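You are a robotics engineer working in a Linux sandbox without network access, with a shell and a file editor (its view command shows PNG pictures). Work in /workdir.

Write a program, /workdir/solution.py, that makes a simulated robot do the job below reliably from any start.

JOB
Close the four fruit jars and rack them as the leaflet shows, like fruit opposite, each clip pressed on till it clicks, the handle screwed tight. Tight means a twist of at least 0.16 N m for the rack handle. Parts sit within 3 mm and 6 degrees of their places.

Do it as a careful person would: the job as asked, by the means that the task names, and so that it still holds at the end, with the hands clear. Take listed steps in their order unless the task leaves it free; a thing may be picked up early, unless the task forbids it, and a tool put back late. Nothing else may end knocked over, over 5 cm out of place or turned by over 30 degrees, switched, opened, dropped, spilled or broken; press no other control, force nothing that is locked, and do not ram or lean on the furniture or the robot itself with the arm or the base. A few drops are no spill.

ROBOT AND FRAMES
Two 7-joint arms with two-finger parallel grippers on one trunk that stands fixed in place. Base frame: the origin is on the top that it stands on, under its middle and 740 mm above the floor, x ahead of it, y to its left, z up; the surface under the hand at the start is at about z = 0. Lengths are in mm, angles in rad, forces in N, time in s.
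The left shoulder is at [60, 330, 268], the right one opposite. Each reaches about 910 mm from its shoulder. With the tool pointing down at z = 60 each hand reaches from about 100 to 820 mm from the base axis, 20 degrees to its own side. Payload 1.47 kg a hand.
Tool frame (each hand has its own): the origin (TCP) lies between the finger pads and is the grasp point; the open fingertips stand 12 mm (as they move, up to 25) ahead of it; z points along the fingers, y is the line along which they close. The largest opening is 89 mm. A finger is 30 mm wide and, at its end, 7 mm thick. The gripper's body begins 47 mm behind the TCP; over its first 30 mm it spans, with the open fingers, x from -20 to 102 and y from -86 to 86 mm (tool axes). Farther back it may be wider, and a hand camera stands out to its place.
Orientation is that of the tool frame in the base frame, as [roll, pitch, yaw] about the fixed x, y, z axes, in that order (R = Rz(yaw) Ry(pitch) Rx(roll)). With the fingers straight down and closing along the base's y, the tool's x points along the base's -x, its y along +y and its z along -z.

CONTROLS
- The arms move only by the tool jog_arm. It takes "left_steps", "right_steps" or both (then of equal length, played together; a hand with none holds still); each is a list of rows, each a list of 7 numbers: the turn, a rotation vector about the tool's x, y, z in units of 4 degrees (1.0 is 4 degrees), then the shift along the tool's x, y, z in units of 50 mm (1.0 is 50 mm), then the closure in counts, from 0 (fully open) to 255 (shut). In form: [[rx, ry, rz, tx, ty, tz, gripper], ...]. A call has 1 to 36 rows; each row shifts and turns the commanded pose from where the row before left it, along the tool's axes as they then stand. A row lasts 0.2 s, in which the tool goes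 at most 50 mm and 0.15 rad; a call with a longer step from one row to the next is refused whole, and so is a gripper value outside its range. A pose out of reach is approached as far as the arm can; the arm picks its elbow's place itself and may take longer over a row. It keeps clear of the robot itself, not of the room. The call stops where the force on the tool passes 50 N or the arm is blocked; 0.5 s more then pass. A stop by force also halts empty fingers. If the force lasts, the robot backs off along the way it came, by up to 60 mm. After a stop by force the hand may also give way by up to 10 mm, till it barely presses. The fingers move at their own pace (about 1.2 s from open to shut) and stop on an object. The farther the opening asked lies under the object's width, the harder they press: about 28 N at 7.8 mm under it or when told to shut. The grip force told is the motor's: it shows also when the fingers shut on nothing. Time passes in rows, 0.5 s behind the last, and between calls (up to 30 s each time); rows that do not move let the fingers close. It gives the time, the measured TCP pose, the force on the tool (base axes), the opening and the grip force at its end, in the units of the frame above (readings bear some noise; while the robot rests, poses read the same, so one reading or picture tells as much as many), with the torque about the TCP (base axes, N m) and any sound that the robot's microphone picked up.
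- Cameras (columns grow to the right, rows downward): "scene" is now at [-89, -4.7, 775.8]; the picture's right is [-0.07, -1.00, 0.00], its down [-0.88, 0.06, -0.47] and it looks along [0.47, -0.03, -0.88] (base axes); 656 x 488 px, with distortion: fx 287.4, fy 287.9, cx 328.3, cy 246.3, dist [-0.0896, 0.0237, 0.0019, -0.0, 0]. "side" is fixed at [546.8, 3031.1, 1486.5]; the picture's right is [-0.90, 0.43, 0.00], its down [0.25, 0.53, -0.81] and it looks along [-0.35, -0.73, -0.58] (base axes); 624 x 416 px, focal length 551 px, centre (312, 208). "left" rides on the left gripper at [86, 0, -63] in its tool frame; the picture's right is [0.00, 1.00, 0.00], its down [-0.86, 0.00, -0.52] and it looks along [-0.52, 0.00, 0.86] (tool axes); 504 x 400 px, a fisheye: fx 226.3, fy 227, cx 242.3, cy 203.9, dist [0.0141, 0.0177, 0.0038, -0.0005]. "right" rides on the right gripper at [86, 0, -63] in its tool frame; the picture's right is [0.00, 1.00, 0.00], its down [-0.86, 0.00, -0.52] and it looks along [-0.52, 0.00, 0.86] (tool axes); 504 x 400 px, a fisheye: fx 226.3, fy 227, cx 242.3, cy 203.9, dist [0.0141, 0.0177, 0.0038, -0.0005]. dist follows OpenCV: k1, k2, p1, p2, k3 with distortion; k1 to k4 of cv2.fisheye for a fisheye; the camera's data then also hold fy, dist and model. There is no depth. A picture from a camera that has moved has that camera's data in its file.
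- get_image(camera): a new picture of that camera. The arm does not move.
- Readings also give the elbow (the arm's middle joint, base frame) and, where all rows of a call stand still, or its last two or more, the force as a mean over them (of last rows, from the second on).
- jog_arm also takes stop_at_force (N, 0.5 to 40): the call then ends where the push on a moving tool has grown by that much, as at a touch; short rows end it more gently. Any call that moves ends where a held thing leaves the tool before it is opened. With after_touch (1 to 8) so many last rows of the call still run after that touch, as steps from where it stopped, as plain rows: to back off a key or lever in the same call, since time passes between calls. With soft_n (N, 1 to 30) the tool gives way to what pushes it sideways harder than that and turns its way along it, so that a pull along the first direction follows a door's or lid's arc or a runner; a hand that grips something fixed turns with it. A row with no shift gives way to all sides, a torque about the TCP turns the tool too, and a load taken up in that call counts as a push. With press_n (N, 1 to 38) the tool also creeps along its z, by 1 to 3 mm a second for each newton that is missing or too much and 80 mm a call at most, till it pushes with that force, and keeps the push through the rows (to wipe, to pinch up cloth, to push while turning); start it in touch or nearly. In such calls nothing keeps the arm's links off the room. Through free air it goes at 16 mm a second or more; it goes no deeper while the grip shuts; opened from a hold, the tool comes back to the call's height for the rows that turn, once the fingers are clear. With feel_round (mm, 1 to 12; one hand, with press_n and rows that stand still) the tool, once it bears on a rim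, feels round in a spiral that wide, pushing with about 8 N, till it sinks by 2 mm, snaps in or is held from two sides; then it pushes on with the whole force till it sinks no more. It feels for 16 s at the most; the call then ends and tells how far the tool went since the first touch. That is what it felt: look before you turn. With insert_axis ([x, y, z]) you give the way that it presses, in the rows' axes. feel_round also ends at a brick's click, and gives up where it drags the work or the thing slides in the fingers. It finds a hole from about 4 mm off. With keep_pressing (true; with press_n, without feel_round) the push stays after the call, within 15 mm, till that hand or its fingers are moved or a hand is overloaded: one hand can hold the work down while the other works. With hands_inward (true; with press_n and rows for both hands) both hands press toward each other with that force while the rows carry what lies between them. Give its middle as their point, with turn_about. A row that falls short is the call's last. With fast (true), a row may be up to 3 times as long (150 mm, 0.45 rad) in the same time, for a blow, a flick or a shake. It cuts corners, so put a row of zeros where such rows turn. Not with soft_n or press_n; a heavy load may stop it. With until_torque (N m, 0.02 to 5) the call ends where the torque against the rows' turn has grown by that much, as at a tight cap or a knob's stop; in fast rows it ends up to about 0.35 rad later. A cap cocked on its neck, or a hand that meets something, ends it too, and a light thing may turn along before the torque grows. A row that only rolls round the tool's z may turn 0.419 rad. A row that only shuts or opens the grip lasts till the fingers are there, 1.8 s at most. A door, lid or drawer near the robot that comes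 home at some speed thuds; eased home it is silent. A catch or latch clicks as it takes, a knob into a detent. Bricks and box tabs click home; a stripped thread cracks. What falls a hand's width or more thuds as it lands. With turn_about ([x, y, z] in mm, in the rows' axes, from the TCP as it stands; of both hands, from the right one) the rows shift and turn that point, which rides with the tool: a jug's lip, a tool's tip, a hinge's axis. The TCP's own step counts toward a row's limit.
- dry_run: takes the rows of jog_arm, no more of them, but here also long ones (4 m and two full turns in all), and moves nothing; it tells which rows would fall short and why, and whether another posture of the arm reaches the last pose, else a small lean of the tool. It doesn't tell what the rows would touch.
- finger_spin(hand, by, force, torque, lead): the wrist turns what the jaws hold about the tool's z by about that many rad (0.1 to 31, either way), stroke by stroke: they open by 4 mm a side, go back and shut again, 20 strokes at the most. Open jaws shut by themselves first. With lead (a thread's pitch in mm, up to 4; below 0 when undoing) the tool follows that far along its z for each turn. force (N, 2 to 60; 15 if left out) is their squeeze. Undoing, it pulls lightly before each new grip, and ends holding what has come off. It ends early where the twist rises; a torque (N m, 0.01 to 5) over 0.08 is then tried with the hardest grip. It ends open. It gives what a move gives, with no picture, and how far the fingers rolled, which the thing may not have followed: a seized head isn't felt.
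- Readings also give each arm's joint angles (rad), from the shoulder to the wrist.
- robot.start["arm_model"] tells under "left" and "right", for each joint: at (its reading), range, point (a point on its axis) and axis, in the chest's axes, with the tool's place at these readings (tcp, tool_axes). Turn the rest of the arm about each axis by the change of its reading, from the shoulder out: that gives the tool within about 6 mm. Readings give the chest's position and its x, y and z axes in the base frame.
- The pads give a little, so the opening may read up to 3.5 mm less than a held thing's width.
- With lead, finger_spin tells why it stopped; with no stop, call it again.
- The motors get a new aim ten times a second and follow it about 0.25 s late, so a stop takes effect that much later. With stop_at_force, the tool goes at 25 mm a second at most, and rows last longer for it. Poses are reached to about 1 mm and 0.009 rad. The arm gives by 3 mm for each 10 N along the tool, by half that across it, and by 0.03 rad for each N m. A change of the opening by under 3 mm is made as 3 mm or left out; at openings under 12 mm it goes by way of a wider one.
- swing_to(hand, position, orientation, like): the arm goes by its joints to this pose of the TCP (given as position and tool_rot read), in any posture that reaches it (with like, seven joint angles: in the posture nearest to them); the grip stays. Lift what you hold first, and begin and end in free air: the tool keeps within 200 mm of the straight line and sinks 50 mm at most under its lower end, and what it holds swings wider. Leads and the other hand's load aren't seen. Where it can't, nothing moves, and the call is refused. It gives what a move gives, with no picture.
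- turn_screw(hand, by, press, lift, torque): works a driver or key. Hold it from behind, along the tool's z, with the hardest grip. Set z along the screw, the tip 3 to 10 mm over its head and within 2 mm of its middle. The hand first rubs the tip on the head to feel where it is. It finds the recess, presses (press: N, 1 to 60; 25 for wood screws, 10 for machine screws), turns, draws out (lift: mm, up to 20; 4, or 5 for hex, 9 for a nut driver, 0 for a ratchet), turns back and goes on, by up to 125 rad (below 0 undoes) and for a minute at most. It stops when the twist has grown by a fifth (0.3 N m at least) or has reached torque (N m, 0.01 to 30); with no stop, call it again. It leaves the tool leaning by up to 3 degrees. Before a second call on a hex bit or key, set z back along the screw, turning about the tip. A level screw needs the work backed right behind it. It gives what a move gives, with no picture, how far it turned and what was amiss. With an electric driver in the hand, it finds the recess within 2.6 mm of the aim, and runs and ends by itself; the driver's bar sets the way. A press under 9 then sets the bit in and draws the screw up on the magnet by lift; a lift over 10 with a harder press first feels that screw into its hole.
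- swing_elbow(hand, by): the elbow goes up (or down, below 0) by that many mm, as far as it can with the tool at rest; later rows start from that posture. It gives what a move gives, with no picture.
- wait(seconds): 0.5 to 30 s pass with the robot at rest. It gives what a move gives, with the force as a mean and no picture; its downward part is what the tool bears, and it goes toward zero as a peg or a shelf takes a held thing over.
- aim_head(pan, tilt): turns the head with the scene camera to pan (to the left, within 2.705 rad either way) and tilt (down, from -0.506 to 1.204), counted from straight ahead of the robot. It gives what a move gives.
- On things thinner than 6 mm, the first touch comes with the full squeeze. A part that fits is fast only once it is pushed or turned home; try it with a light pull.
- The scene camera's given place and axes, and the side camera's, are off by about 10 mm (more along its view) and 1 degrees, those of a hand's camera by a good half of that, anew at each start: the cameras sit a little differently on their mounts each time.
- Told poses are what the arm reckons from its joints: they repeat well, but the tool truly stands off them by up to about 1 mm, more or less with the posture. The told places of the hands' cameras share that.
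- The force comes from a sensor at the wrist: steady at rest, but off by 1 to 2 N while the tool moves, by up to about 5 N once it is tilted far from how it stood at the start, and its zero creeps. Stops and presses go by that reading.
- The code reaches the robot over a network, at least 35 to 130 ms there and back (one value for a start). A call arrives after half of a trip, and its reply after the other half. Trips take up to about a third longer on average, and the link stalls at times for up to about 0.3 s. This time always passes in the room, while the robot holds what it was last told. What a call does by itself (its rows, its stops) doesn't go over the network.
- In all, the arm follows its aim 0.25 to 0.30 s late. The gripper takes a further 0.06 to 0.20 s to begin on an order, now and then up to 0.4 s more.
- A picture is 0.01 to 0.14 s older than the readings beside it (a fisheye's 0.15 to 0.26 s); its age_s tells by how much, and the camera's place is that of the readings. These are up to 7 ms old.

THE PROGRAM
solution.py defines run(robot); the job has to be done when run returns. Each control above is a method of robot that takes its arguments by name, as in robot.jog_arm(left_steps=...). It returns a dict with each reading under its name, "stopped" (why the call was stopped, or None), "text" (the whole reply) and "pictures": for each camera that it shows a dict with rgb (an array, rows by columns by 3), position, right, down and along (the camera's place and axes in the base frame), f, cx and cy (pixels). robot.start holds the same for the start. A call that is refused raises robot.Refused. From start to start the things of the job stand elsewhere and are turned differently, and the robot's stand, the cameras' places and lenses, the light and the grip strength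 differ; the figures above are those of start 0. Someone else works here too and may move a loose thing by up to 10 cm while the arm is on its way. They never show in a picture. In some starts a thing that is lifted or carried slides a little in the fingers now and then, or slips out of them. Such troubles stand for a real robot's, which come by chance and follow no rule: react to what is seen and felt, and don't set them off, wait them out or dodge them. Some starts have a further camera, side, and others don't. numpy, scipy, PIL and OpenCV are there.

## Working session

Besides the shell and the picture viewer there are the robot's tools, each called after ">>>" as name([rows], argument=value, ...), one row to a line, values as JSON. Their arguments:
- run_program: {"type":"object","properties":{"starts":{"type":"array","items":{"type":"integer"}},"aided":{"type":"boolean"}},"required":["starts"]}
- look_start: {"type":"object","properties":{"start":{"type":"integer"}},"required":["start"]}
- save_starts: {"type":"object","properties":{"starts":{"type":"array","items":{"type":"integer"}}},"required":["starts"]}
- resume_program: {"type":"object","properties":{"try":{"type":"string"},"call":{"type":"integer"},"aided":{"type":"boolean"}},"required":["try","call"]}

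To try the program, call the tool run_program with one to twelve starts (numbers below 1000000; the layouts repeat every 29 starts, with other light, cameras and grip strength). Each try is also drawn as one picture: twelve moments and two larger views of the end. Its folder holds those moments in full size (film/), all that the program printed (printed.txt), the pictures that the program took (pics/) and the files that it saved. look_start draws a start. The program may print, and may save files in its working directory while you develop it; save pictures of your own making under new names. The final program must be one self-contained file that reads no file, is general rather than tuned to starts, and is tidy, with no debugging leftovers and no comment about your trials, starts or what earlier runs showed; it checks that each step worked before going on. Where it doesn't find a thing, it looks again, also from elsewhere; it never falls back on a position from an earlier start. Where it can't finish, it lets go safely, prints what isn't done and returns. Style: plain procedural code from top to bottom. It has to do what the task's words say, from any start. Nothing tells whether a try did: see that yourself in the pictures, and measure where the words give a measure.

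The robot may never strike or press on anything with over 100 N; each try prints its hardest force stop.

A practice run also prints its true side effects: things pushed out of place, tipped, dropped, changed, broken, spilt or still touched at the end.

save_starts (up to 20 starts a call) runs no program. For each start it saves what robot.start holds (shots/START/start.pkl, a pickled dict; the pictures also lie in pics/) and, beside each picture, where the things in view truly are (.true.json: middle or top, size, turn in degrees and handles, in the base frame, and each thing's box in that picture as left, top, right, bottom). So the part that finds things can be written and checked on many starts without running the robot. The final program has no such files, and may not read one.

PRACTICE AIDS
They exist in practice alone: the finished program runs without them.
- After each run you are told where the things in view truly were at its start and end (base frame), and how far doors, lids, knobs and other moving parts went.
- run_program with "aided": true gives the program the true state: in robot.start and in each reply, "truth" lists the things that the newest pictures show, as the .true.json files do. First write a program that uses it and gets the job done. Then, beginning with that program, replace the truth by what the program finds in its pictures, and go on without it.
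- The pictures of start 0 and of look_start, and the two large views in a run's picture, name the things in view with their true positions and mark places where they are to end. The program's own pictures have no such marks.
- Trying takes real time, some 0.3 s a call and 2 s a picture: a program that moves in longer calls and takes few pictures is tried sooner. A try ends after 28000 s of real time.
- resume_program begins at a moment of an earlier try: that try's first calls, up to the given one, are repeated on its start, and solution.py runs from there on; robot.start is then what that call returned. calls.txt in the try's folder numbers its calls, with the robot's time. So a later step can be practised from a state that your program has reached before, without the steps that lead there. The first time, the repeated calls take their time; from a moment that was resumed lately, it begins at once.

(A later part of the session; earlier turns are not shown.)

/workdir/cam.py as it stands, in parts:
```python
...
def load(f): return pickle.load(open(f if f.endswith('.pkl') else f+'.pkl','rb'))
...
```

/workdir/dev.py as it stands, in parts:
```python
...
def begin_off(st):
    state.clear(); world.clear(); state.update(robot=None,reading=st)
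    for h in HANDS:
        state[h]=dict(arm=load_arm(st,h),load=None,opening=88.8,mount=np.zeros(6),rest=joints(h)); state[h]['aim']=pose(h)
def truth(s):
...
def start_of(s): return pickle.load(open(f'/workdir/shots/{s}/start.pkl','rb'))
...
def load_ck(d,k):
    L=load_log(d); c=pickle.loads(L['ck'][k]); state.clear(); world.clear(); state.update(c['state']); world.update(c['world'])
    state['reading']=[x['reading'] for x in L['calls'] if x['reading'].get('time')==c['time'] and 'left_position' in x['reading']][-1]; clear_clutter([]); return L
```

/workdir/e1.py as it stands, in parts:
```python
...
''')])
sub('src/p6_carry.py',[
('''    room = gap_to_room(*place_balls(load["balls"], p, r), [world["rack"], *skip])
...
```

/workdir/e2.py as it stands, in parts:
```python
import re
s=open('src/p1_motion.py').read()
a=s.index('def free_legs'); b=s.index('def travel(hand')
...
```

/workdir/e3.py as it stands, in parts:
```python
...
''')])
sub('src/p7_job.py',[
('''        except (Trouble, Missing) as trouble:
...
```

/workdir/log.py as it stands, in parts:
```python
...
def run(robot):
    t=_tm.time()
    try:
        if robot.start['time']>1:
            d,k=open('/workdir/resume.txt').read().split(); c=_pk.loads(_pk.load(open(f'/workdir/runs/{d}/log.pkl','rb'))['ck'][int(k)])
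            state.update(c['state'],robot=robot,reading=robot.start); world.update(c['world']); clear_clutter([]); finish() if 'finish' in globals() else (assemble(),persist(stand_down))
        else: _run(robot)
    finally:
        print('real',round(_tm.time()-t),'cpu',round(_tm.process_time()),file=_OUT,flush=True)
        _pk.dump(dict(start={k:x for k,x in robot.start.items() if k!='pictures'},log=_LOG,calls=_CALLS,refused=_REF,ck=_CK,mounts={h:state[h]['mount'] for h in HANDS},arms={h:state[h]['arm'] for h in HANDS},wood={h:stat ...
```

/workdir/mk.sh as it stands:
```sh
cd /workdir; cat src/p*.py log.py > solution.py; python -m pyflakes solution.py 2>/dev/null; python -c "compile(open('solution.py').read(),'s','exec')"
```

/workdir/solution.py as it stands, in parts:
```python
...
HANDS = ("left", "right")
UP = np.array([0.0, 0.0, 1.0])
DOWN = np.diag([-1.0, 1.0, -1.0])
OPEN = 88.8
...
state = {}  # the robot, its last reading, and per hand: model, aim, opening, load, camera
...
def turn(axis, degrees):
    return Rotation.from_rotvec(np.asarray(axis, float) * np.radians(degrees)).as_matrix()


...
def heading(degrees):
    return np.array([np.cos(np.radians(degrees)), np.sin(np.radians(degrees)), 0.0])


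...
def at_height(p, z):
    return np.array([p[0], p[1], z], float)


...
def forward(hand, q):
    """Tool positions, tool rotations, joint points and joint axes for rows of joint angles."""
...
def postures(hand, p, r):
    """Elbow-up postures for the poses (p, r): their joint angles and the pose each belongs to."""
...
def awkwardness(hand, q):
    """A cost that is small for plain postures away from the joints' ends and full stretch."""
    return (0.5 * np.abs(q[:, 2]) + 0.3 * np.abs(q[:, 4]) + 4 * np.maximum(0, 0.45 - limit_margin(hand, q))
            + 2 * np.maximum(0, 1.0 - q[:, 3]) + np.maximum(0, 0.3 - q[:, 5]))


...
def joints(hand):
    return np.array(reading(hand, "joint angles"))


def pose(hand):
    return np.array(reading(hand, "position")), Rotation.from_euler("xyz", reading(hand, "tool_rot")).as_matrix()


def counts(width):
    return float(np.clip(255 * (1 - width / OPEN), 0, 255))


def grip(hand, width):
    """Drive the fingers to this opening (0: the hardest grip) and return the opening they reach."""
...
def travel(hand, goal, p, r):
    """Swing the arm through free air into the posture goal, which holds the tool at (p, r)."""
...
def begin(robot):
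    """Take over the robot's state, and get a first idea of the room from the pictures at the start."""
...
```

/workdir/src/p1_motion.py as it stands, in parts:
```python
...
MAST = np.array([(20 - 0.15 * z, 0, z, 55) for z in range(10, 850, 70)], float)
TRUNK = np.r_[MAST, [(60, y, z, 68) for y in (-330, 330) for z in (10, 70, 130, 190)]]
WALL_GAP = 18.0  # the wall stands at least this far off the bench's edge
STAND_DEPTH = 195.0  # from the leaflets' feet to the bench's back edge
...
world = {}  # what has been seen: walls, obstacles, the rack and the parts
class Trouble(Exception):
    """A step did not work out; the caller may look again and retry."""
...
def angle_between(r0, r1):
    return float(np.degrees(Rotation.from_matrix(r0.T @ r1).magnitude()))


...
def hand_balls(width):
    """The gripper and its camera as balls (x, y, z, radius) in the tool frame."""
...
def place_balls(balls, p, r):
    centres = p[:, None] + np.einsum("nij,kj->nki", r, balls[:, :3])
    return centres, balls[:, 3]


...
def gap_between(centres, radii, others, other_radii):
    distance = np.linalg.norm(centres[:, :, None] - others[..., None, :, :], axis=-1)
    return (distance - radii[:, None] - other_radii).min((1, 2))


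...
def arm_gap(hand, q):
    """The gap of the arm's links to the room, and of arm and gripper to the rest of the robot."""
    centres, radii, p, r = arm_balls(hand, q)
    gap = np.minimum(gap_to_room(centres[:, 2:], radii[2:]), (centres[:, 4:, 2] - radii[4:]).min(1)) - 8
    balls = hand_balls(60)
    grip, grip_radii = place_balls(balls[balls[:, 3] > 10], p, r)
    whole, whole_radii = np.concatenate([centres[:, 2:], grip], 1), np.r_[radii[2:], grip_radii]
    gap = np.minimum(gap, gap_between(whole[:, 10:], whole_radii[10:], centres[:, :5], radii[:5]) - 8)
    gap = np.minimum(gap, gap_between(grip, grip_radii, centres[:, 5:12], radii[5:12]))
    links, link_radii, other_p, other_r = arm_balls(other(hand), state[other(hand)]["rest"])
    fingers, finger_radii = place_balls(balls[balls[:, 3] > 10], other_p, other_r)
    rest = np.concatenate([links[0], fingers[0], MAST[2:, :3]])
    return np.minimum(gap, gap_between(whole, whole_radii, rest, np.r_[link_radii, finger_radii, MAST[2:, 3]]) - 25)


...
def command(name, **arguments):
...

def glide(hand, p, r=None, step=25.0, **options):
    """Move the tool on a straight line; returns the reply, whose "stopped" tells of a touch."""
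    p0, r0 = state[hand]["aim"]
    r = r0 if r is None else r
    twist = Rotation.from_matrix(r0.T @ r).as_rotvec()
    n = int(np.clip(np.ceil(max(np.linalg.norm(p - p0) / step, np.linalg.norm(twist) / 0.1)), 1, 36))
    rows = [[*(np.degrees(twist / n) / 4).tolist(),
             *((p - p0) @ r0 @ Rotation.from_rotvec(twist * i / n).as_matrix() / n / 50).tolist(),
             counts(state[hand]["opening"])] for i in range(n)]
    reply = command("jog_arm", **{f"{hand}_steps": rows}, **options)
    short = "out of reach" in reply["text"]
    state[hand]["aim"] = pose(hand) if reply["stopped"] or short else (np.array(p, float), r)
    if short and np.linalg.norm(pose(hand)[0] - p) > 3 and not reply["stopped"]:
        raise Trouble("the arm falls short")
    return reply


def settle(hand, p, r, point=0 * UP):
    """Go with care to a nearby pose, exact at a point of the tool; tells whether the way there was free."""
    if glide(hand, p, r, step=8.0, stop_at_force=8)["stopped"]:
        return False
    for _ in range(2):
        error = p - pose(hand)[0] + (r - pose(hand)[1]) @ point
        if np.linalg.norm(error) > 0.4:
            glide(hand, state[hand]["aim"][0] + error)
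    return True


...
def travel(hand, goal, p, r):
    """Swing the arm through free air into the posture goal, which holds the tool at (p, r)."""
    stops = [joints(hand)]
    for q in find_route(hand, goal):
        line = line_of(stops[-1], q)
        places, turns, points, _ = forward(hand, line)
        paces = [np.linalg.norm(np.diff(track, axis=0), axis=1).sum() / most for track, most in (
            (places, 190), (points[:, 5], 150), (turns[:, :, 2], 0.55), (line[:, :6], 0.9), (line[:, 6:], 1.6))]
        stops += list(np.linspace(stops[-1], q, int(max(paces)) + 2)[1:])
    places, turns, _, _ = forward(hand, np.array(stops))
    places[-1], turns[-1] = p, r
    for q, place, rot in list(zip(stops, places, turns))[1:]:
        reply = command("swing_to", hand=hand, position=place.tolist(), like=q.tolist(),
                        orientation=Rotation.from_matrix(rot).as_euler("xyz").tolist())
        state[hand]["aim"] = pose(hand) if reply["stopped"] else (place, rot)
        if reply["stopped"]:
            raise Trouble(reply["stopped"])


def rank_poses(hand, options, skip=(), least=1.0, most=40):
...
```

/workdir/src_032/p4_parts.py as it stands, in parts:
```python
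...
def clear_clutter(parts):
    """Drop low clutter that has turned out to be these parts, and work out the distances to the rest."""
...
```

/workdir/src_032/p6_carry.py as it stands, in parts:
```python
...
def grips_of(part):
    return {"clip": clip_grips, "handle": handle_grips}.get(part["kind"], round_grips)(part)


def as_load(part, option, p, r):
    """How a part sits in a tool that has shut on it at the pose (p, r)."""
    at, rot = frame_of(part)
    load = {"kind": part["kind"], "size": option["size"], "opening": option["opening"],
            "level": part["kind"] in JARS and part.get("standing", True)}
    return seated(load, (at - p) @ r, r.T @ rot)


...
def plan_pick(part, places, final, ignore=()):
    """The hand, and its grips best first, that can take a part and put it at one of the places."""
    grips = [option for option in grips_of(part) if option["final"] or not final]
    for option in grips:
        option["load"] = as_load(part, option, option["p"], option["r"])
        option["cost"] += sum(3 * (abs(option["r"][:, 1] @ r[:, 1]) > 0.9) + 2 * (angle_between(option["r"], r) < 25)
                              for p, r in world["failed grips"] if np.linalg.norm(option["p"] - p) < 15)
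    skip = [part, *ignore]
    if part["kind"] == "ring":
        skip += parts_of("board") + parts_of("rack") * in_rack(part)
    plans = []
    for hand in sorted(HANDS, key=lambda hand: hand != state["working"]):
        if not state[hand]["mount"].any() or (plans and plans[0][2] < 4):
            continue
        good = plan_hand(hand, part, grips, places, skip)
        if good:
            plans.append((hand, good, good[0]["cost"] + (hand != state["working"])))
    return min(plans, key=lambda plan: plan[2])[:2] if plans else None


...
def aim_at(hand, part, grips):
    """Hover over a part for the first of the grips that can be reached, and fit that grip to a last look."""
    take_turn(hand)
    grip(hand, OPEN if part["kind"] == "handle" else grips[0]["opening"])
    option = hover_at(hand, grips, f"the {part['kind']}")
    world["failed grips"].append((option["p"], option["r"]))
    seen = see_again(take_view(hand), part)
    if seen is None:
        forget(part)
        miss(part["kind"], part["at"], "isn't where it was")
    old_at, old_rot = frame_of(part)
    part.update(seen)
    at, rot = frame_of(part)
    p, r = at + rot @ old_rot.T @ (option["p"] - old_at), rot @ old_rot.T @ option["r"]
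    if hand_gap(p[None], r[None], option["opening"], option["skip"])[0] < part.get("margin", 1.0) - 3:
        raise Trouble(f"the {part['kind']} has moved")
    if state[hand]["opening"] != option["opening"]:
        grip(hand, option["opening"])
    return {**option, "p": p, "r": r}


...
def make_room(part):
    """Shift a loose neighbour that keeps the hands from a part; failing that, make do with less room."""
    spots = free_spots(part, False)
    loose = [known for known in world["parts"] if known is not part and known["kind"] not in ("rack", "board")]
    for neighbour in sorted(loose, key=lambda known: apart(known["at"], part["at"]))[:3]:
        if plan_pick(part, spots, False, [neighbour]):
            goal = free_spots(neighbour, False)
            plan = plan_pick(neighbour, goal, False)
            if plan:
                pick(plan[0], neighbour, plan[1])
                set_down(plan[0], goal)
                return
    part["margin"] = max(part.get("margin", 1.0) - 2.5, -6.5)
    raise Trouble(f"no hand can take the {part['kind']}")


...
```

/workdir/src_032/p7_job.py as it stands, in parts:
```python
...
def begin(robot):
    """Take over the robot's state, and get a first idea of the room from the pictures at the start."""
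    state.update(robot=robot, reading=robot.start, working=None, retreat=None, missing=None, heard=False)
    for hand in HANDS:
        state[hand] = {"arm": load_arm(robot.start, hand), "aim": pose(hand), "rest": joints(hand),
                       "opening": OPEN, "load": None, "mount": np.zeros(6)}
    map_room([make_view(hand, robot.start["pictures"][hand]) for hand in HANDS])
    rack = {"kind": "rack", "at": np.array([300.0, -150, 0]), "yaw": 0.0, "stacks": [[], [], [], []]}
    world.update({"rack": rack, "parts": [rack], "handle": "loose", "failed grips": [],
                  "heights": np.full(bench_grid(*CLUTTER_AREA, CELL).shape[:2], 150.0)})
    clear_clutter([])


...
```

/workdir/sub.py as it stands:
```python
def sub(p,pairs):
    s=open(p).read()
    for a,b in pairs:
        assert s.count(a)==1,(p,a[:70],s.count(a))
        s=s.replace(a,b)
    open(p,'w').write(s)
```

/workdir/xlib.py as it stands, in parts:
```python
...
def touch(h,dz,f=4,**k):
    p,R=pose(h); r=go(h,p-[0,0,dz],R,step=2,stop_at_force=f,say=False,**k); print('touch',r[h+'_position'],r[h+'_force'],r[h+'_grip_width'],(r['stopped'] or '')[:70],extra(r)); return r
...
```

```bash
cd /workdir; cat > x19.py <<'E'

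def run(robot):
    import pickle
    begin(robot); out=[]
    def go(h,q):
        p,r,_,_=forward(h,q); travel(h,q,p[0],r[0]); state[h]['rest']=q
    go('left',np.array([0,-1.1,0,1.5,0,1.6,0.])); state['working']='right'
    def probe(tag,h,p1,r1,way,n=34,step=5):
        p0,r0=pose(h); rows=[[*(np.degrees(Rotation.from_matrix(r0.T@r1).as_rotvec())/4).tolist(),*((p1-p0)@r0/50).tolist(),counts(state[h]['opening'])]]
        rows+=[[0,0,0,*(way*step@r1/50).tolist(),counts(state[h]['opening'])]]*n
        try: rep=robot.dry_run(**{h+'_steps':rows})
        except robot.Refused as e: rep={'text':'REF '+str(e)}
        out.append(dict(tag=tag,hand=h,p=p1,r=r1,way=way*step,opening=state[h]['opening'],q=joints(h),reply={k:v for k,v in rep.items() if k!='pictures'}))
    for yaw in range(0,360,30):
        r=turn(UP,yaw)@DOWN
        for base,way in(((60,330),heading(135)),((0,0),heading(180)),((60,-330),heading(200))):
            p=np.array([*base,230.])-270*way
            Q,_=postures('right',p[None],r[None])
            if not len(Q): continue
            q=Q[np.argmin(awkwardness('right',Q))]
            try: travel('right',q,p,r)
            except Trouble as t: continue
            for op in (OPEN,22) if yaw%90==0 else (OPEN,):
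                grip('right',op)
                for z in (30,110,200): probe((base,yaw,z,0),'right',at_height(p,z),r,way)
            grip('right',OPEN)
            for tilt in(-30,30): probe((base,yaw,40,tilt),'right',at_height(p,40),turn(np.cross(UP,way),tilt)@r,way)
    pickle.dump(dict(out=out,arms={h:state[h]['arm'] for h in HANDS}),open('dry.pkl','wb'))
E
cat src/p*.py x19.py > solution.py
```

```text
(no output)
```

>>> run_program(starts=[3])

```text
start 3: the program ran to its end; ended at 275 s after 387 calls; force stops 0; side effects: none; picture: runs/035_start3/film.png
truly, at the start (base frame, mm): preserving rack middle [292.0, -285.0, 15.0], turned 94.0 degrees; cherry jar middle [352.0, -127.0, 35.0], turned -178.0 degrees; rubber ring middle [309.0, -480.0, 18.0], turned -90.0 degrees; glass lid middle [150.0, 57.0, 7.0], turned 82.0 degrees; yellow plum jar middle [488.0, -219.0, 35.0], turned -175.0 degrees; rubber ring middle [309.0, -570.0, 18.0], turned -90.0 degrees; glass lid middle [250.0, 58.0, 7.0], turned -103.0 degrees; cherry jar middle [184.0, -83.0, 35.0], turned 58.0 degrees; rubber ring middle [399.0, -480.0, 18.0], turned -90.0 degrees; glass lid middle [444.0, 73.0, 7.0], turned 111.0 degrees; yellow plum jar middle [336.0, -20.0, 35.0], turned -85.0 degrees; rubber ring middle [399.0, -570.0, 18.0], turned -90.0 degrees; glass lid middle [446.0, -44.0, 7.0], turned -157.0 degrees; spring clip middle [471.0, -338.0, 8.0], turned -29.0 degrees; spring clip middle [135.0, -456.0, 8.0], turned 93.0 degrees; spring clip middle [497.0, -548.0, 8.0], turned -160.0 degrees
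truly, at the end (base frame, mm): preserving rack middle [292.0, -285.0, 15.0], turned 94.0 degrees; cherry jar middle [352.0, -127.0, 35.0], turned -178.0 degrees; rubber ring middle [309.0, -480.0, 18.0], turned -90.0 degrees; glass lid middle [150.0, 57.0, 7.0], turned 82.0 degrees; yellow plum jar middle [488.0, -219.0, 35.0], turned -175.0 degrees; rubber ring middle [309.0, -570.0, 18.0], turned -90.0 degrees; glass lid middle [250.0, 58.0, 7.0], turned -103.0 degrees; cherry jar middle [184.0, -83.0, 35.0], turned 58.0 degrees; rubber ring middle [399.0, -480.0, 18.0], turned -90.0 degrees; glass lid middle [444.0, 73.0, 7.0], turned 111.0 degrees; yellow plum jar middle [336.0, -20.0, 35.0], turned -85.0 degrees; rubber ring middle [399.0, -570.0, 18.0], turned -90.0 degrees; glass lid middle [446.0, -44.0, 7.0], turned -157.0 degrees; spring clip middle [471.0, -338.0, 8.0], turned -29.0 degrees; spring clip middle [135.0, -456.0, 8.0], turned 93.0 degrees; spring clip middle [497.0, -548.0, 8.0], turned -160.0 degrees
```

```bash
cd /workdir && python - <<'E'
import pickle,re,collections
D=pickle.load(open('runs/035_start3/dry.pkl','rb'))['out']; print(len(D)); print(D[0]['tag'],{k:str(v)[:700] for k,v in D[0]['reply'].items()})
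c=collections.Counter(re.sub(r'[-\d.]+','#',e['reply']['text'])[:330] for e in D)
for t,n in c.most_common(7): print(n,t)
E
```

```text
216
((60, 330), 0, 30, 0) {'stopped': 'None', 'text': 'right hand would fall short: row 29, 30, 31, 32, 33, 34, 35 (row 29: the arm would meet the other arm; short by 3.0 mm and 0.0 rad; no clear posture reaches the last pose from here)', 'right hand would fall short': 'row 29, 30, 31, 32, 33, 34, 35 (row 29: the arm would meet the other arm; short by 3.0 mm and 0.0 rad; no clear posture reaches the last pose from here)'}
54 every row is in reach
11 right hand would fall short: row #, #, #, #, #, #, #, #, #, #, #, #, #, #, #, #, #, #, #, #, #, #, #, #, #, #, #, #, #, #, #, # (row #: the arm would meet the other arm; short by # mm and # rad; no clear posture reaches the last pose from here)
11 right hand would fall short: row #, #, #, #, #, #, #, #, #, #, #, #, #, #, #, # (row #: the arm would meet the robot's body; short by # mm and # rad; no clear posture reaches the last pose from here)
9 right hand would fall short: row #, #, #, #, #, #, # (row #: the arm would meet the other arm; short by # mm and # rad; no clear posture reaches the last pose from here; it does with the tool turned by [#, #, #] rad about the base axes)
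8 right hand would fall short: row #, #, #, #, #, # (row #: the arm would meet the robot's body; short by # mm and # rad; no clear posture reaches the last pose from here)
7 right hand would fall short: row #, #, #, #, #, #, #, #, #, # (row #: the arm would meet the robot's body; short by # mm and # rad; no clear posture reaches the last pose from here)
7 right hand would fall short: row #, #, #, #, #, #, #, #, # (row #: the arm would meet the robot's body; short by # mm and # rad; no clear posture reaches the last pose from here)
```

```bash
cd /workdir && cat > t36.py <<'E'
exec(open('dev.py').read())
import re,collections
np.set_printoptions(precision=0,suppress=True,linewidth=220)
D=pickle.load(open('runs/035_start3/dry.pkl','rb'))['out']; begin_off(start_of(3)); T=collections.defaultdict(list)
for e in D:
    m=re.search(r'\(row (\d+): ([^;]*);',e['reply']['text']); base,yaw,z,tilt=e['tag']; k=int(m[1])-1.5 if m else 34
    p=e['p']+k*e['way']; b=hand_balls(e['opening']); c,rad=place_balls(b,p[None],e['r'][None]); c=c[0]
    ax=np.array(base)+(np.c_[20-0.15*c[:,2],0*c[:,2]] if base==(0,0) else 0); d=np.linalg.norm(c[:,:2]-ax,axis=1)-rad; j=d.argmin()
    T[base,z,tilt,e['opening']].append(f"{yaw}:{d[j]:.0f}{(m[2].split()[-1][:3] if m else '+')}{j if j<6 else 'f'}")
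for k,v in sorted(T.items()): print(k,' '.join(v))
E
python t36.py
```

```text
((0, 0), 30, 0, 22) 0:10bod2 90:24+f 180:38+5 270:24+f
((0, 0), 30, 0, 88.8) 0:10bod2 30:26+2 60:31bodf 90:20bodf 120:31bodf 150:48+5 180:38+5 210:48+5 240:31bodf 270:20bodf 300:31bodf 330:26+2
((0, 0), 40, -30, 88.8) 0:41+2 30:61+f 60:42+f 90:39+f 120:42+f 150:61+f 180:83+f 210:61+f 240:42+f 270:39+f 300:42+f 330:61+f
((0, 0), 40, 30, 88.8) 0:24bod2 30:31bod0 60:61bod0 90:33bodf 120:36bod0 150:31bod0 180:27bod5 210:31bod0 240:31bod0 270:28bodf 300:31bod0 330:31bod0
((0, 0), 110, 0, 22) 0:-1+2 90:36+f 180:50+5 270:36+f
((0, 0), 110, 0, 88.8) 0:-1+2 30:32+2 60:39+f 90:20+f 120:39+f 150:60+5 180:50+5 210:60+5 240:39+f 270:20+f 300:39+f 330:32+2
((0, 0), 200, 0, 22) 0:13+2 90:50+f 180:64+5 270:50+f
((0, 0), 200, 0, 88.8) 0:13+2 30:41+2 60:50+f 90:33+f 120:50+f 150:73+5 180:64+5 210:73+5 240:50+f 270:33+f 300:50+f 330:41+2
((60, -330), 30, 0, 22) 0:74sho2 90:112bodf 180:118bod5 270:112bodf
((60, -330), 30, 0, 88.8) 0:79bod2 30:97sho2 60:116bod2 90:97bodf 120:88shof 150:109shof 180:118bod5 210:115bod5 240:124bodf 270:97bodf 300:93bodf 330:114bodf
((60, -330), 40, -30, 88.8) 0:62bod2 30:64bod2 60:76bodf 90:83bodf 120:82bodf 150:85bodf 180:86bodf 210:87+f 240:76bodf 270:83bodf 300:82bodf 330:85bodf
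((60, -330), 40, 30, 88.8) 0:118bod2 30:142bod2 60:156bod0 90:140sho0 120:130bod0 150:130bod0 180:121bod0 210:120bod0 240:130bod0 270:121bod0 300:130bod0 330:126bod0
((60, -330), 110, 0, 22) 0:70bod2 90:63shof 180:69sho5 270:63shof
((60, -330), 110, 0, 88.8) 0:70bod2 30:72bod2 60:77sho2 90:63bodf 120:63bodf 150:68shof 180:69sho5 210:66sho5 240:79shof 270:63bodf 300:63bodf 330:68shof
((60, -330), 200, 0, 22) 0:60bod2 90:58bodf 180:64bod5 270:53bodf
((60, -330), 200, 0, 88.8) 0:60bod2 30:62bod2 60:68bod2 90:63bodf 120:63bodf 150:68bodf 180:64bod5 210:61bod5 240:70bod5 270:63bodf 300:63bodf 330:68bodf
((60, 330), 30, 0, 22) 0:72arm2 90:84armf 180:84armf 270:72arm2
((60, 330), 30, 0, 88.8) 0:72arm2 30:75bodf 60:70bodf 90:78armf 120:72arm5 150:72arm5 180:78armf 210:75bodf 240:70bodf 270:72arm2 300:70bod2 330:65bod2
((60, 330), 40, -30, 88.8) 0:83bodf 30:77bodf 60:77bodf 90:73bodf 120:84+f 150:86bodf 180:83bodf 210:77bodf 240:77bodf 270:73bodf 300:63bod2 330:58bod2
((60, 330), 40, 30, 88.8) 0:140arm0 30:140arm0 60:140arm0 90:150arm0 120:140arm0 150:140arm0 180:140arm0 210:140arm0 240:140arm0 270:140arm0 300:129arm2 330:129arm2
((60, 330), 110, 0, 22) 0:68arm2 90:84armf 180:84armf 270:84arm2
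((60, 330), 110, 0, 88.8) 0:68arm2 30:65bodf 60:56armf 90:78armf 120:72arm5 150:72arm5 180:73armf 210:60bodf 240:60armf 270:84arm2 300:65arm2 330:60arm2
((60, 330), 200, 0, 22) 0:123arm2 90:103armf 180:98armf 270:88arm2
((60, 330), 200, 0, 88.8) 0:123arm2 30:75armf 60:100armf 90:119armf 120:82arm5 150:87arm5 180:91armf 210:75armf 240:100armf 270:110arm2 300:75arm2 330:104arm2
```

```bash
cd /workdir && python - <<'E'
from sub import sub
sub('src/p1_motion.py',[('''    balls = hand_balls(60)
    grip, grip_radii''','''    balls = hand_balls(OPEN)
    grip, grip_radii'''),
('''    gap = np.minimum(gap, gap_between(whole[:, 10:], whole_radii[10:], centres[:, :5], radii[:5]) - 8)
''','''    gap = np.minimum(gap, gap_between(whole[:, 10:], whole_radii[10:], centres[:, :5], radii[:5]) - OWN)
    gap = np.minimum(gap, gap_between(whole[:, 8:], whole_radii[8:], BASES[:, :3], BASES[:, 3]) - BAS)
'''),
('''other_radii) - 25)''','''other_radii) - 25)''') if 0 else ('''MAST[2:, 3]]) - 25)''','''MAST[2:, 3] - MA]) - OTH)'''),
('''TRUNK = np.r_[MAST, [(60, y, z, 68) for y in (-330, 330) for z in (10, 70, 130, 190)]]
''','''BASES = np.array([(60, y, z, 68) for y in (-330, 330) for z in range(10, 200, 45)], float)
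TRUNK = np.r_[MAST, BASES]
''')])
E
cat > t37.py <<'E'
exec(open('dev.py').read())
import re,collections
D=pickle.load(open('runs/035_start3/dry.pkl','rb'))['out']
class R: Refused=KeyError
r=R(); r.start=start_of(3); begin(r); world['heights'][:]=0; clear_clutter([]); world['parts']=[]; world['solids']=[]; state['left']['rest']=np.array([0,-1.1,0,1.5,0,1.6,0.])
P=[]
for e in D:
    if e['opening']<50: continue
    m=re.search(r'\(row (\d+): ([^;]*);',e['reply']['text']); k=int(m[1])-1.5 if m else 34
    p=e['p']+np.arange(35)[:,None]*e['way']; Q,ix=postures('right',p,np.tile(e['r'],(35,1,1))); plain=(np.abs(Q[:,2])<0.1)&(np.abs(Q[:,4])<2); P.append((e['tag'],k,m,Q,ix,plain))
for OWN,BAS,OTH,MA in((8,-16,25,0),(25,12,25,0),(30,12,35,10),(35,14,45,20)):
    T=collections.defaultdict(list)
    for tag,k,m,Q,ix,plain in P:
        ok=arm_gap('right',Q)>0 if len(Q) else np.zeros(0,bool)
        for name,sel in(('all',ok),('plain',ok&plain)):
            far=ix[sel].max() if sel.any() else -1
            if m: T[tag[0],name].append(5*(far-k))
    print(OWN,BAS,OTH,MA,' | '.join(f"{k[0][1]}{k[1][0]} {np.percentile(v,[10,50,90,100]).round().astype(int).tolist()}" for k,v in sorted(T.items())))
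E
python t37.py
```

```text
8 -16 25 0 0a [-92, -82, -28, -28] | 0p [-92, -82, -28, -28] | -330a [-3, 12, 46, 72] | -330p [-88, -32, 15, 28] | 330a [-42, -22, 15, 28] | 330p [-42, -22, 12, 28]
25 12 25 0 0a [-92, -82, -28, -28] | 0p [-92, -82, -28, -28] | -330a [-22, -12, 20, 38] | -330p [-88, -32, 8, 18] | 330a [-42, -22, 2, 18] | 330p [-42, -22, 2, 18]
30 12 35 10 0a [-92, -82, -28, -28] | 0p [-92, -82, -28, -28] | -330a [-28, -12, 20, 38] | -330p [-88, -38, 8, 18] | 330a [-52, -32, 2, 18] | 330p [-52, -32, 2, 18]
35 14 45 20 0a [-92, -82, -28, -28] | 0p [-92, -82, -28, -28] | -330a [-32, -18, 20, 38] | -330p [-88, -38, 2, 18] | 330a [-68, -42, 2, 18] | 330p [-68, -48, 2, 18]
```

```bash
cd /workdir && cat > e4.py <<'E'
from sub import sub
sub('src/p1_motion.py',[(' - OWN)',' - 25)'),(' - BAS)',' - 12)'),('MAST[2:, 3] - MA]) - OTH)','MAST[2:, 3] - 15]) - 28)'),
('''    links, link_radii, other_p''','''    for refused in state[hand]["refused"]:
        gap = np.minimum(gap, 200 * np.abs((q - refused) * (1, 1, 1, 1, 0.6, 0.6, 0.4)).max(1) - 30)
    links, link_radii, other_p'''),
('''        reply = command("swing_to", hand=hand, position=place.tolist(), like=q.tolist(),
                        orientation=Rotation.from_matrix(rot).as_euler("xyz").tolist())
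''','''        try:
            reply = command("swing_to", hand=hand, position=place.tolist(), like=q.tolist(),
                            orientation=Rotation.from_matrix(rot).as_euler("xyz").tolist())
        except Trouble:
            state[hand]["refused"] = state[hand]["refused"][-7:] + [q]
            raise
'''),
('''def glide(hand, p, r=None, step=25.0, **options):
    """Move the tool on a straight line; returns the reply, whose "stopped" tells of a touch."""
    p0, r0 = state[hand]["aim"]
    r = r0 if r is None else r
    twist''','''def rows_to(hand, p, r, step):
    """The rows that take the tool from where it is aimed to the pose (p, r) on a straight line."""
    p0, r0 = state[hand]["aim"]
    twist'''),
('''    rows = [[*(np.degrees(twist / n) / 4).tolist(),''','''    return [[*(np.degrees(twist / n) / 4).tolist(),'''),
('''    reply = command("jog_arm", **{f"{hand}_steps": rows}, **options)
    short =''','''

def glide(hand, p, r=None, step=25.0, **options):
    """Move the tool on a straight line; returns the reply, whose "stopped" tells of a touch."""
    r = state[hand]["aim"][1] if r is None else r
    reply = command("jog_arm", **{f"{hand}_steps": rows_to(hand, p, r, step)}, **options)
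    short ='''),
('''def settle(''','''def check_reach(hand, p, r):
    if "fall short" in command("dry_run", **{f"{hand}_steps": rows_to(hand, p, r, 10.0)})["text"]:
        raise Trouble("the arm would fall short")


def settle(''')])
sub('src/p7_job.py',[('"mount": np.zeros(6)}','"mount": np.zeros(6), "refused": []}')])
sub('src/p6_carry.py',[('''    if state[hand]["opening"] != option["opening"]:
''','''    check_reach(hand, p + 2 * r[:, 2], r)
    if state[hand]["opening"] != option["opening"]:
'''),
('''    grips = [option for option in grips_of(part) if option["final"] or not final]
    for option in grips:
        option["load"] = as_load(part, option, option["p"], option["r"])
        option["cost"] += sum(3 * (abs(option["r"][:, 1] @ r[:, 1]) > 0.9) + 2 * (angle_between(option["r"], r) < 25)
                              for p, r in world["failed grips"] if np.linalg.norm(option["p"] - p) < 15)
''','''    grips = []
    for option in grips_of(part):
        doubt = sum(3 * (abs(option["r"][:, 1] @ r[:, 1]) > 0.9) + 2 * (angle_between(option["r"], r) < 25)
                    for p, r in world["failed grips"] if np.linalg.norm(option["p"] - p) < 15)
        if doubt < 10 and (option["final"] or not final):
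            grips.append({**option, "cost": option["cost"] + doubt,
                          "load": as_load(part, option, option["p"], option["r"])})
'''),
('''    part["margin"] = max(''','''    world["failed grips"] = world["failed grips"][1:]
    part["margin"] = max(''')])
sub('dev.py',[("mount=np.zeros(6),rest","mount=np.zeros(6),refused=[],rest"),("clear_clutter([]); return L","clear_clutter([]); [state[h].setdefault('refused',[]) for h in HANDS]; return L")])
sub('log.py',[("world.update(c['world']); clear_clutter([]);","world.update(c['world']); clear_clutter([]); [state[h].setdefault('refused',[]) for h in HANDS];")])
E
python e4.py; grep -n -m1 -B5 "RETRY can't" runs/032_start3/trace.txt | cut -c1-200;  sed -n '/RETRY the fingers landed on the lid/,$p' runs/032_start2/trace.txt | grep -v plan_pick | head -48 | cut -c1-170; python ev.py 032_start2
```

```text
74-466 v63 check_seat  [0.0s]
75-== ck10 466.5 add_round ('lid', 1)
76-466 v63 plan_pick (lid True (right {size: 56.8 opening: 76 cost: 3.67} tilt 0)) [0.4s]
77-471 v64 see_again ({lid [251.2 58.4 0.0] s0.8} -> {lid [250.5 57.4 0.0] s0.69}) [0.0s]
78-484 v64 pick ({lid size: 56.8 opening: 76 [0.8 0.2 23.4]} 56.8) [0.1s]
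79:484 RETRY can't get to the rack: swing_to was refused: it found no way there; nothing moved
463 RETRY the fingers landed on the lid
469 v61 see_again ({lid [234.6 -87.3 0.0] s0.84} -> {lid [234.1 -88.6 0.0] s0.76}) [0.0s]
480 v61 pick ({lid size: 56.8 opening: 76 [0.3 -0.3 23.4]} 57.1) [0.1s]
482 v62 see_rack (True {rack [389.8 -289.3 0.0] yaw: 0.45}) [0.1s]
492 v62 touch_down ([345.4 -245.0 71.0] high -0.2) [0.1s]
496 v63 check_seat  [0.0s]
== ck11 495.5 add_round ('lid', 2)
510 v64 see_again ({lid [195.7 -264.2 0.0] s0.83} -> {lid [193.3 -265.3 0.0] s0.82}) [0.0s]
522 v64 pick ({lid size: 56.8 opening: 76 [-10.4 0.3 24.3]} 57.1) [0.2s]
524 v65 see_rack (True {rack [389.5 -289.3 0.0] yaw: 0.68}) [0.1s]
534 v65 touch_down ([345.8 -333.8 71.0] high 0.1) [0.1s]
545 check_seat TROUBLE the lid doesn't sit right
545 RETRY the lid doesn't sit right
552 v70 see_again ({lid [341.3 -328.1 78.4] s0.35} -> {lid [345.0 -334.3 78.4] s0.41}) [0.0s]
562 pick TROUBLE the lid isn't between the fingers
562 RETRY the lid isn't between the fingers
573 v73 search_near ([345.0 -334.3 78.4] [{lid [481.6 -3.6 0.0] s0.78}]) [1.1s]
578 v74 see_again ({lid [481.6 -3.6 0.0] s0.78} -> None) [0.0s]
578 pick TROUBLE the lid isn't where it was
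578 RETRY the lid isn't where it was
593 v77 search_near ([481.6 -3.6 0.0] [{lid [467.0 67.3 0.0] s0.82}]) [0.9s]
597 v78 see_again ({lid [467.0 67.3 0.0] s0.82} -> {lid [467.7 67.0 0.0] s0.81}) [0.0s]
608 v78 pick ({lid size: 56.8 opening: 76 [-10.1 0.3 25.1]} 57.1) [0.1s]
612 v79 see_rack (True {rack [389.7 -289.5 0.0] yaw: 0.92}) [0.1s]
620 v79 touch_down ([346.4 -334.2 71.0] high 14.0) [0.1s]
626 v79 touch_down ([340.7 -338.3 71.0] high 13.88) [0.1s]
632 v79 touch_down ([346.4 -334.2 71.0] high 6.52) [0.1s]
638 v79 touch_down ([348.0 -334.2 71.0] high 6.32) [0.0s]
643 v79 touch_down ([347.2 -332.8 71.0] high 6.52) [0.0s]
648 v79 touch_down ([345.6 -332.8 71.0] high 6.52) [0.0s]
654 v79 touch_down ([344.8 -334.2 71.0] high 6.32) [0.0s]
660 v79 touch_down ([345.6 -335.6 71.0] high 6.52) [0.1s]
666 v79 touch_down ([347.2 -335.6 71.0] high 6.52) [0.0s]
671 v79 touch_down ([349.4 -334.2 71.0] high 6.42) [0.1s]
677 v79 touch_down ([349.0 -332.7 71.0] high 6.32) [0.1s]
683 v79 touch_down ([347.9 -331.7 71.0] high 6.22) [0.0s]
687 v79 touch_down ([346.4 -331.3 71.0] high 6.32) [0.0s]
691 v79 touch_down ([344.9 -331.7 71.0] high 6.52) [0.0s]
697 v79 touch_down ([343.8 -332.7 71.0] high 6.52) [0.0s]
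703 v79 touch_down ([343.4 -334.2 71.0] high 6.22) [0.1s]
709 v79 touch_down ([343.8 -335.7 71.0] high 6.42) [0.0s]
713 v79 touch_down ([344.9 -336.8 71.0] high 6.52) [0.0s]
719 v79 touch_down ([346.4 -337.2 71.0] high 6.32) [0.0s]
724 v79 touch_down ([347.9 -336.8 71.0] high 6.32) [0.1s]
728 v79 touch_down ([349.0 -335.7 71.0] high 6.22) [0.0s]
728 RETRY the lid won't go down into its place
743 touch_down TROUBLE the lid finds nothing to rest on
754 touch_down TROUBLE the lid finds nothing to rest on
# 032_start2
  460s traced/add_round/pick/settle MOVED glass lid [482  -4   7]->[468  66   7] yaw -1.0 tilt 0 tcp [481  -3  31]
  632s /add_round/seat_load/touch_down/feel lid slid [ -1.  -1. -14.] tilt 0 w 57.1 z 112
  632s /add_round/seat_load/touch_down/feel MOVED glass lid [ 347 -334   97]->[ 346 -334   92] yaw 0.0 tilt 0 tcp [ 348 -337  112]
  633s raced/add_round/seat_load/touch_down lid slid [ 1.  1. 14.] tilt 0 w 57.1 z 117
  638s /add_round/seat_load/touch_down/feel lid slid [ -3.  -1. -14.] tilt 0 w 57.1 z 112
  639s raced/add_round/seat_load/touch_down lid slid [ 4.  1. 14.] tilt 0 w 57.1 z 117
  643s /add_round/seat_load/touch_down/feel lid slid [ -3.  -1. -14.] tilt 0 w 57.1 z 112
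  644s raced/add_round/seat_load/touch_down lid slid [ 3.  1. 14.] tilt 0 w 57.1 z 117
  648s /add_round/seat_load/touch_down/feel lid slid [ -0.  -1. -14.] tilt 0 w 57.1 z 112
  648s /add_round/seat_load/touch_down/feel MOVED glass lid [ 345 -333   98]->[ 345 -333   92] yaw 0.0 tilt 0 tcp [ 347 -336  112]
  649s raced/add_round/seat_load/touch_down lid slid [ 0.  1. 14.] tilt 0 w 57.1 z 117
  654s /add_round/seat_load/touch_down/feel lid slid [  0.  -0. -14.] tilt 0 w 57.1 z 112
  654s /add_round/seat_load/touch_down/feel MOVED glass lid [ 345 -334   97]->[ 345 -335   92] yaw 0.0 tilt 0 tcp [ 346 -337  111]
  655s raced/add_round/seat_load/touch_down lid slid [ 0.  0. 14.] tilt 0 w 57.1 z 117
```

```bash
cd /workdir && sh mk.sh && wc -l src/*.py
```

```text
   486 src/p1_motion.py
   160 src/p2_camera.py
   171 src/p3_room.py
   397 src/p4_parts.py
   220 src/p5_survey.py
   457 src/p6_carry.py
   254 src/p7_job.py
  2145 total
```

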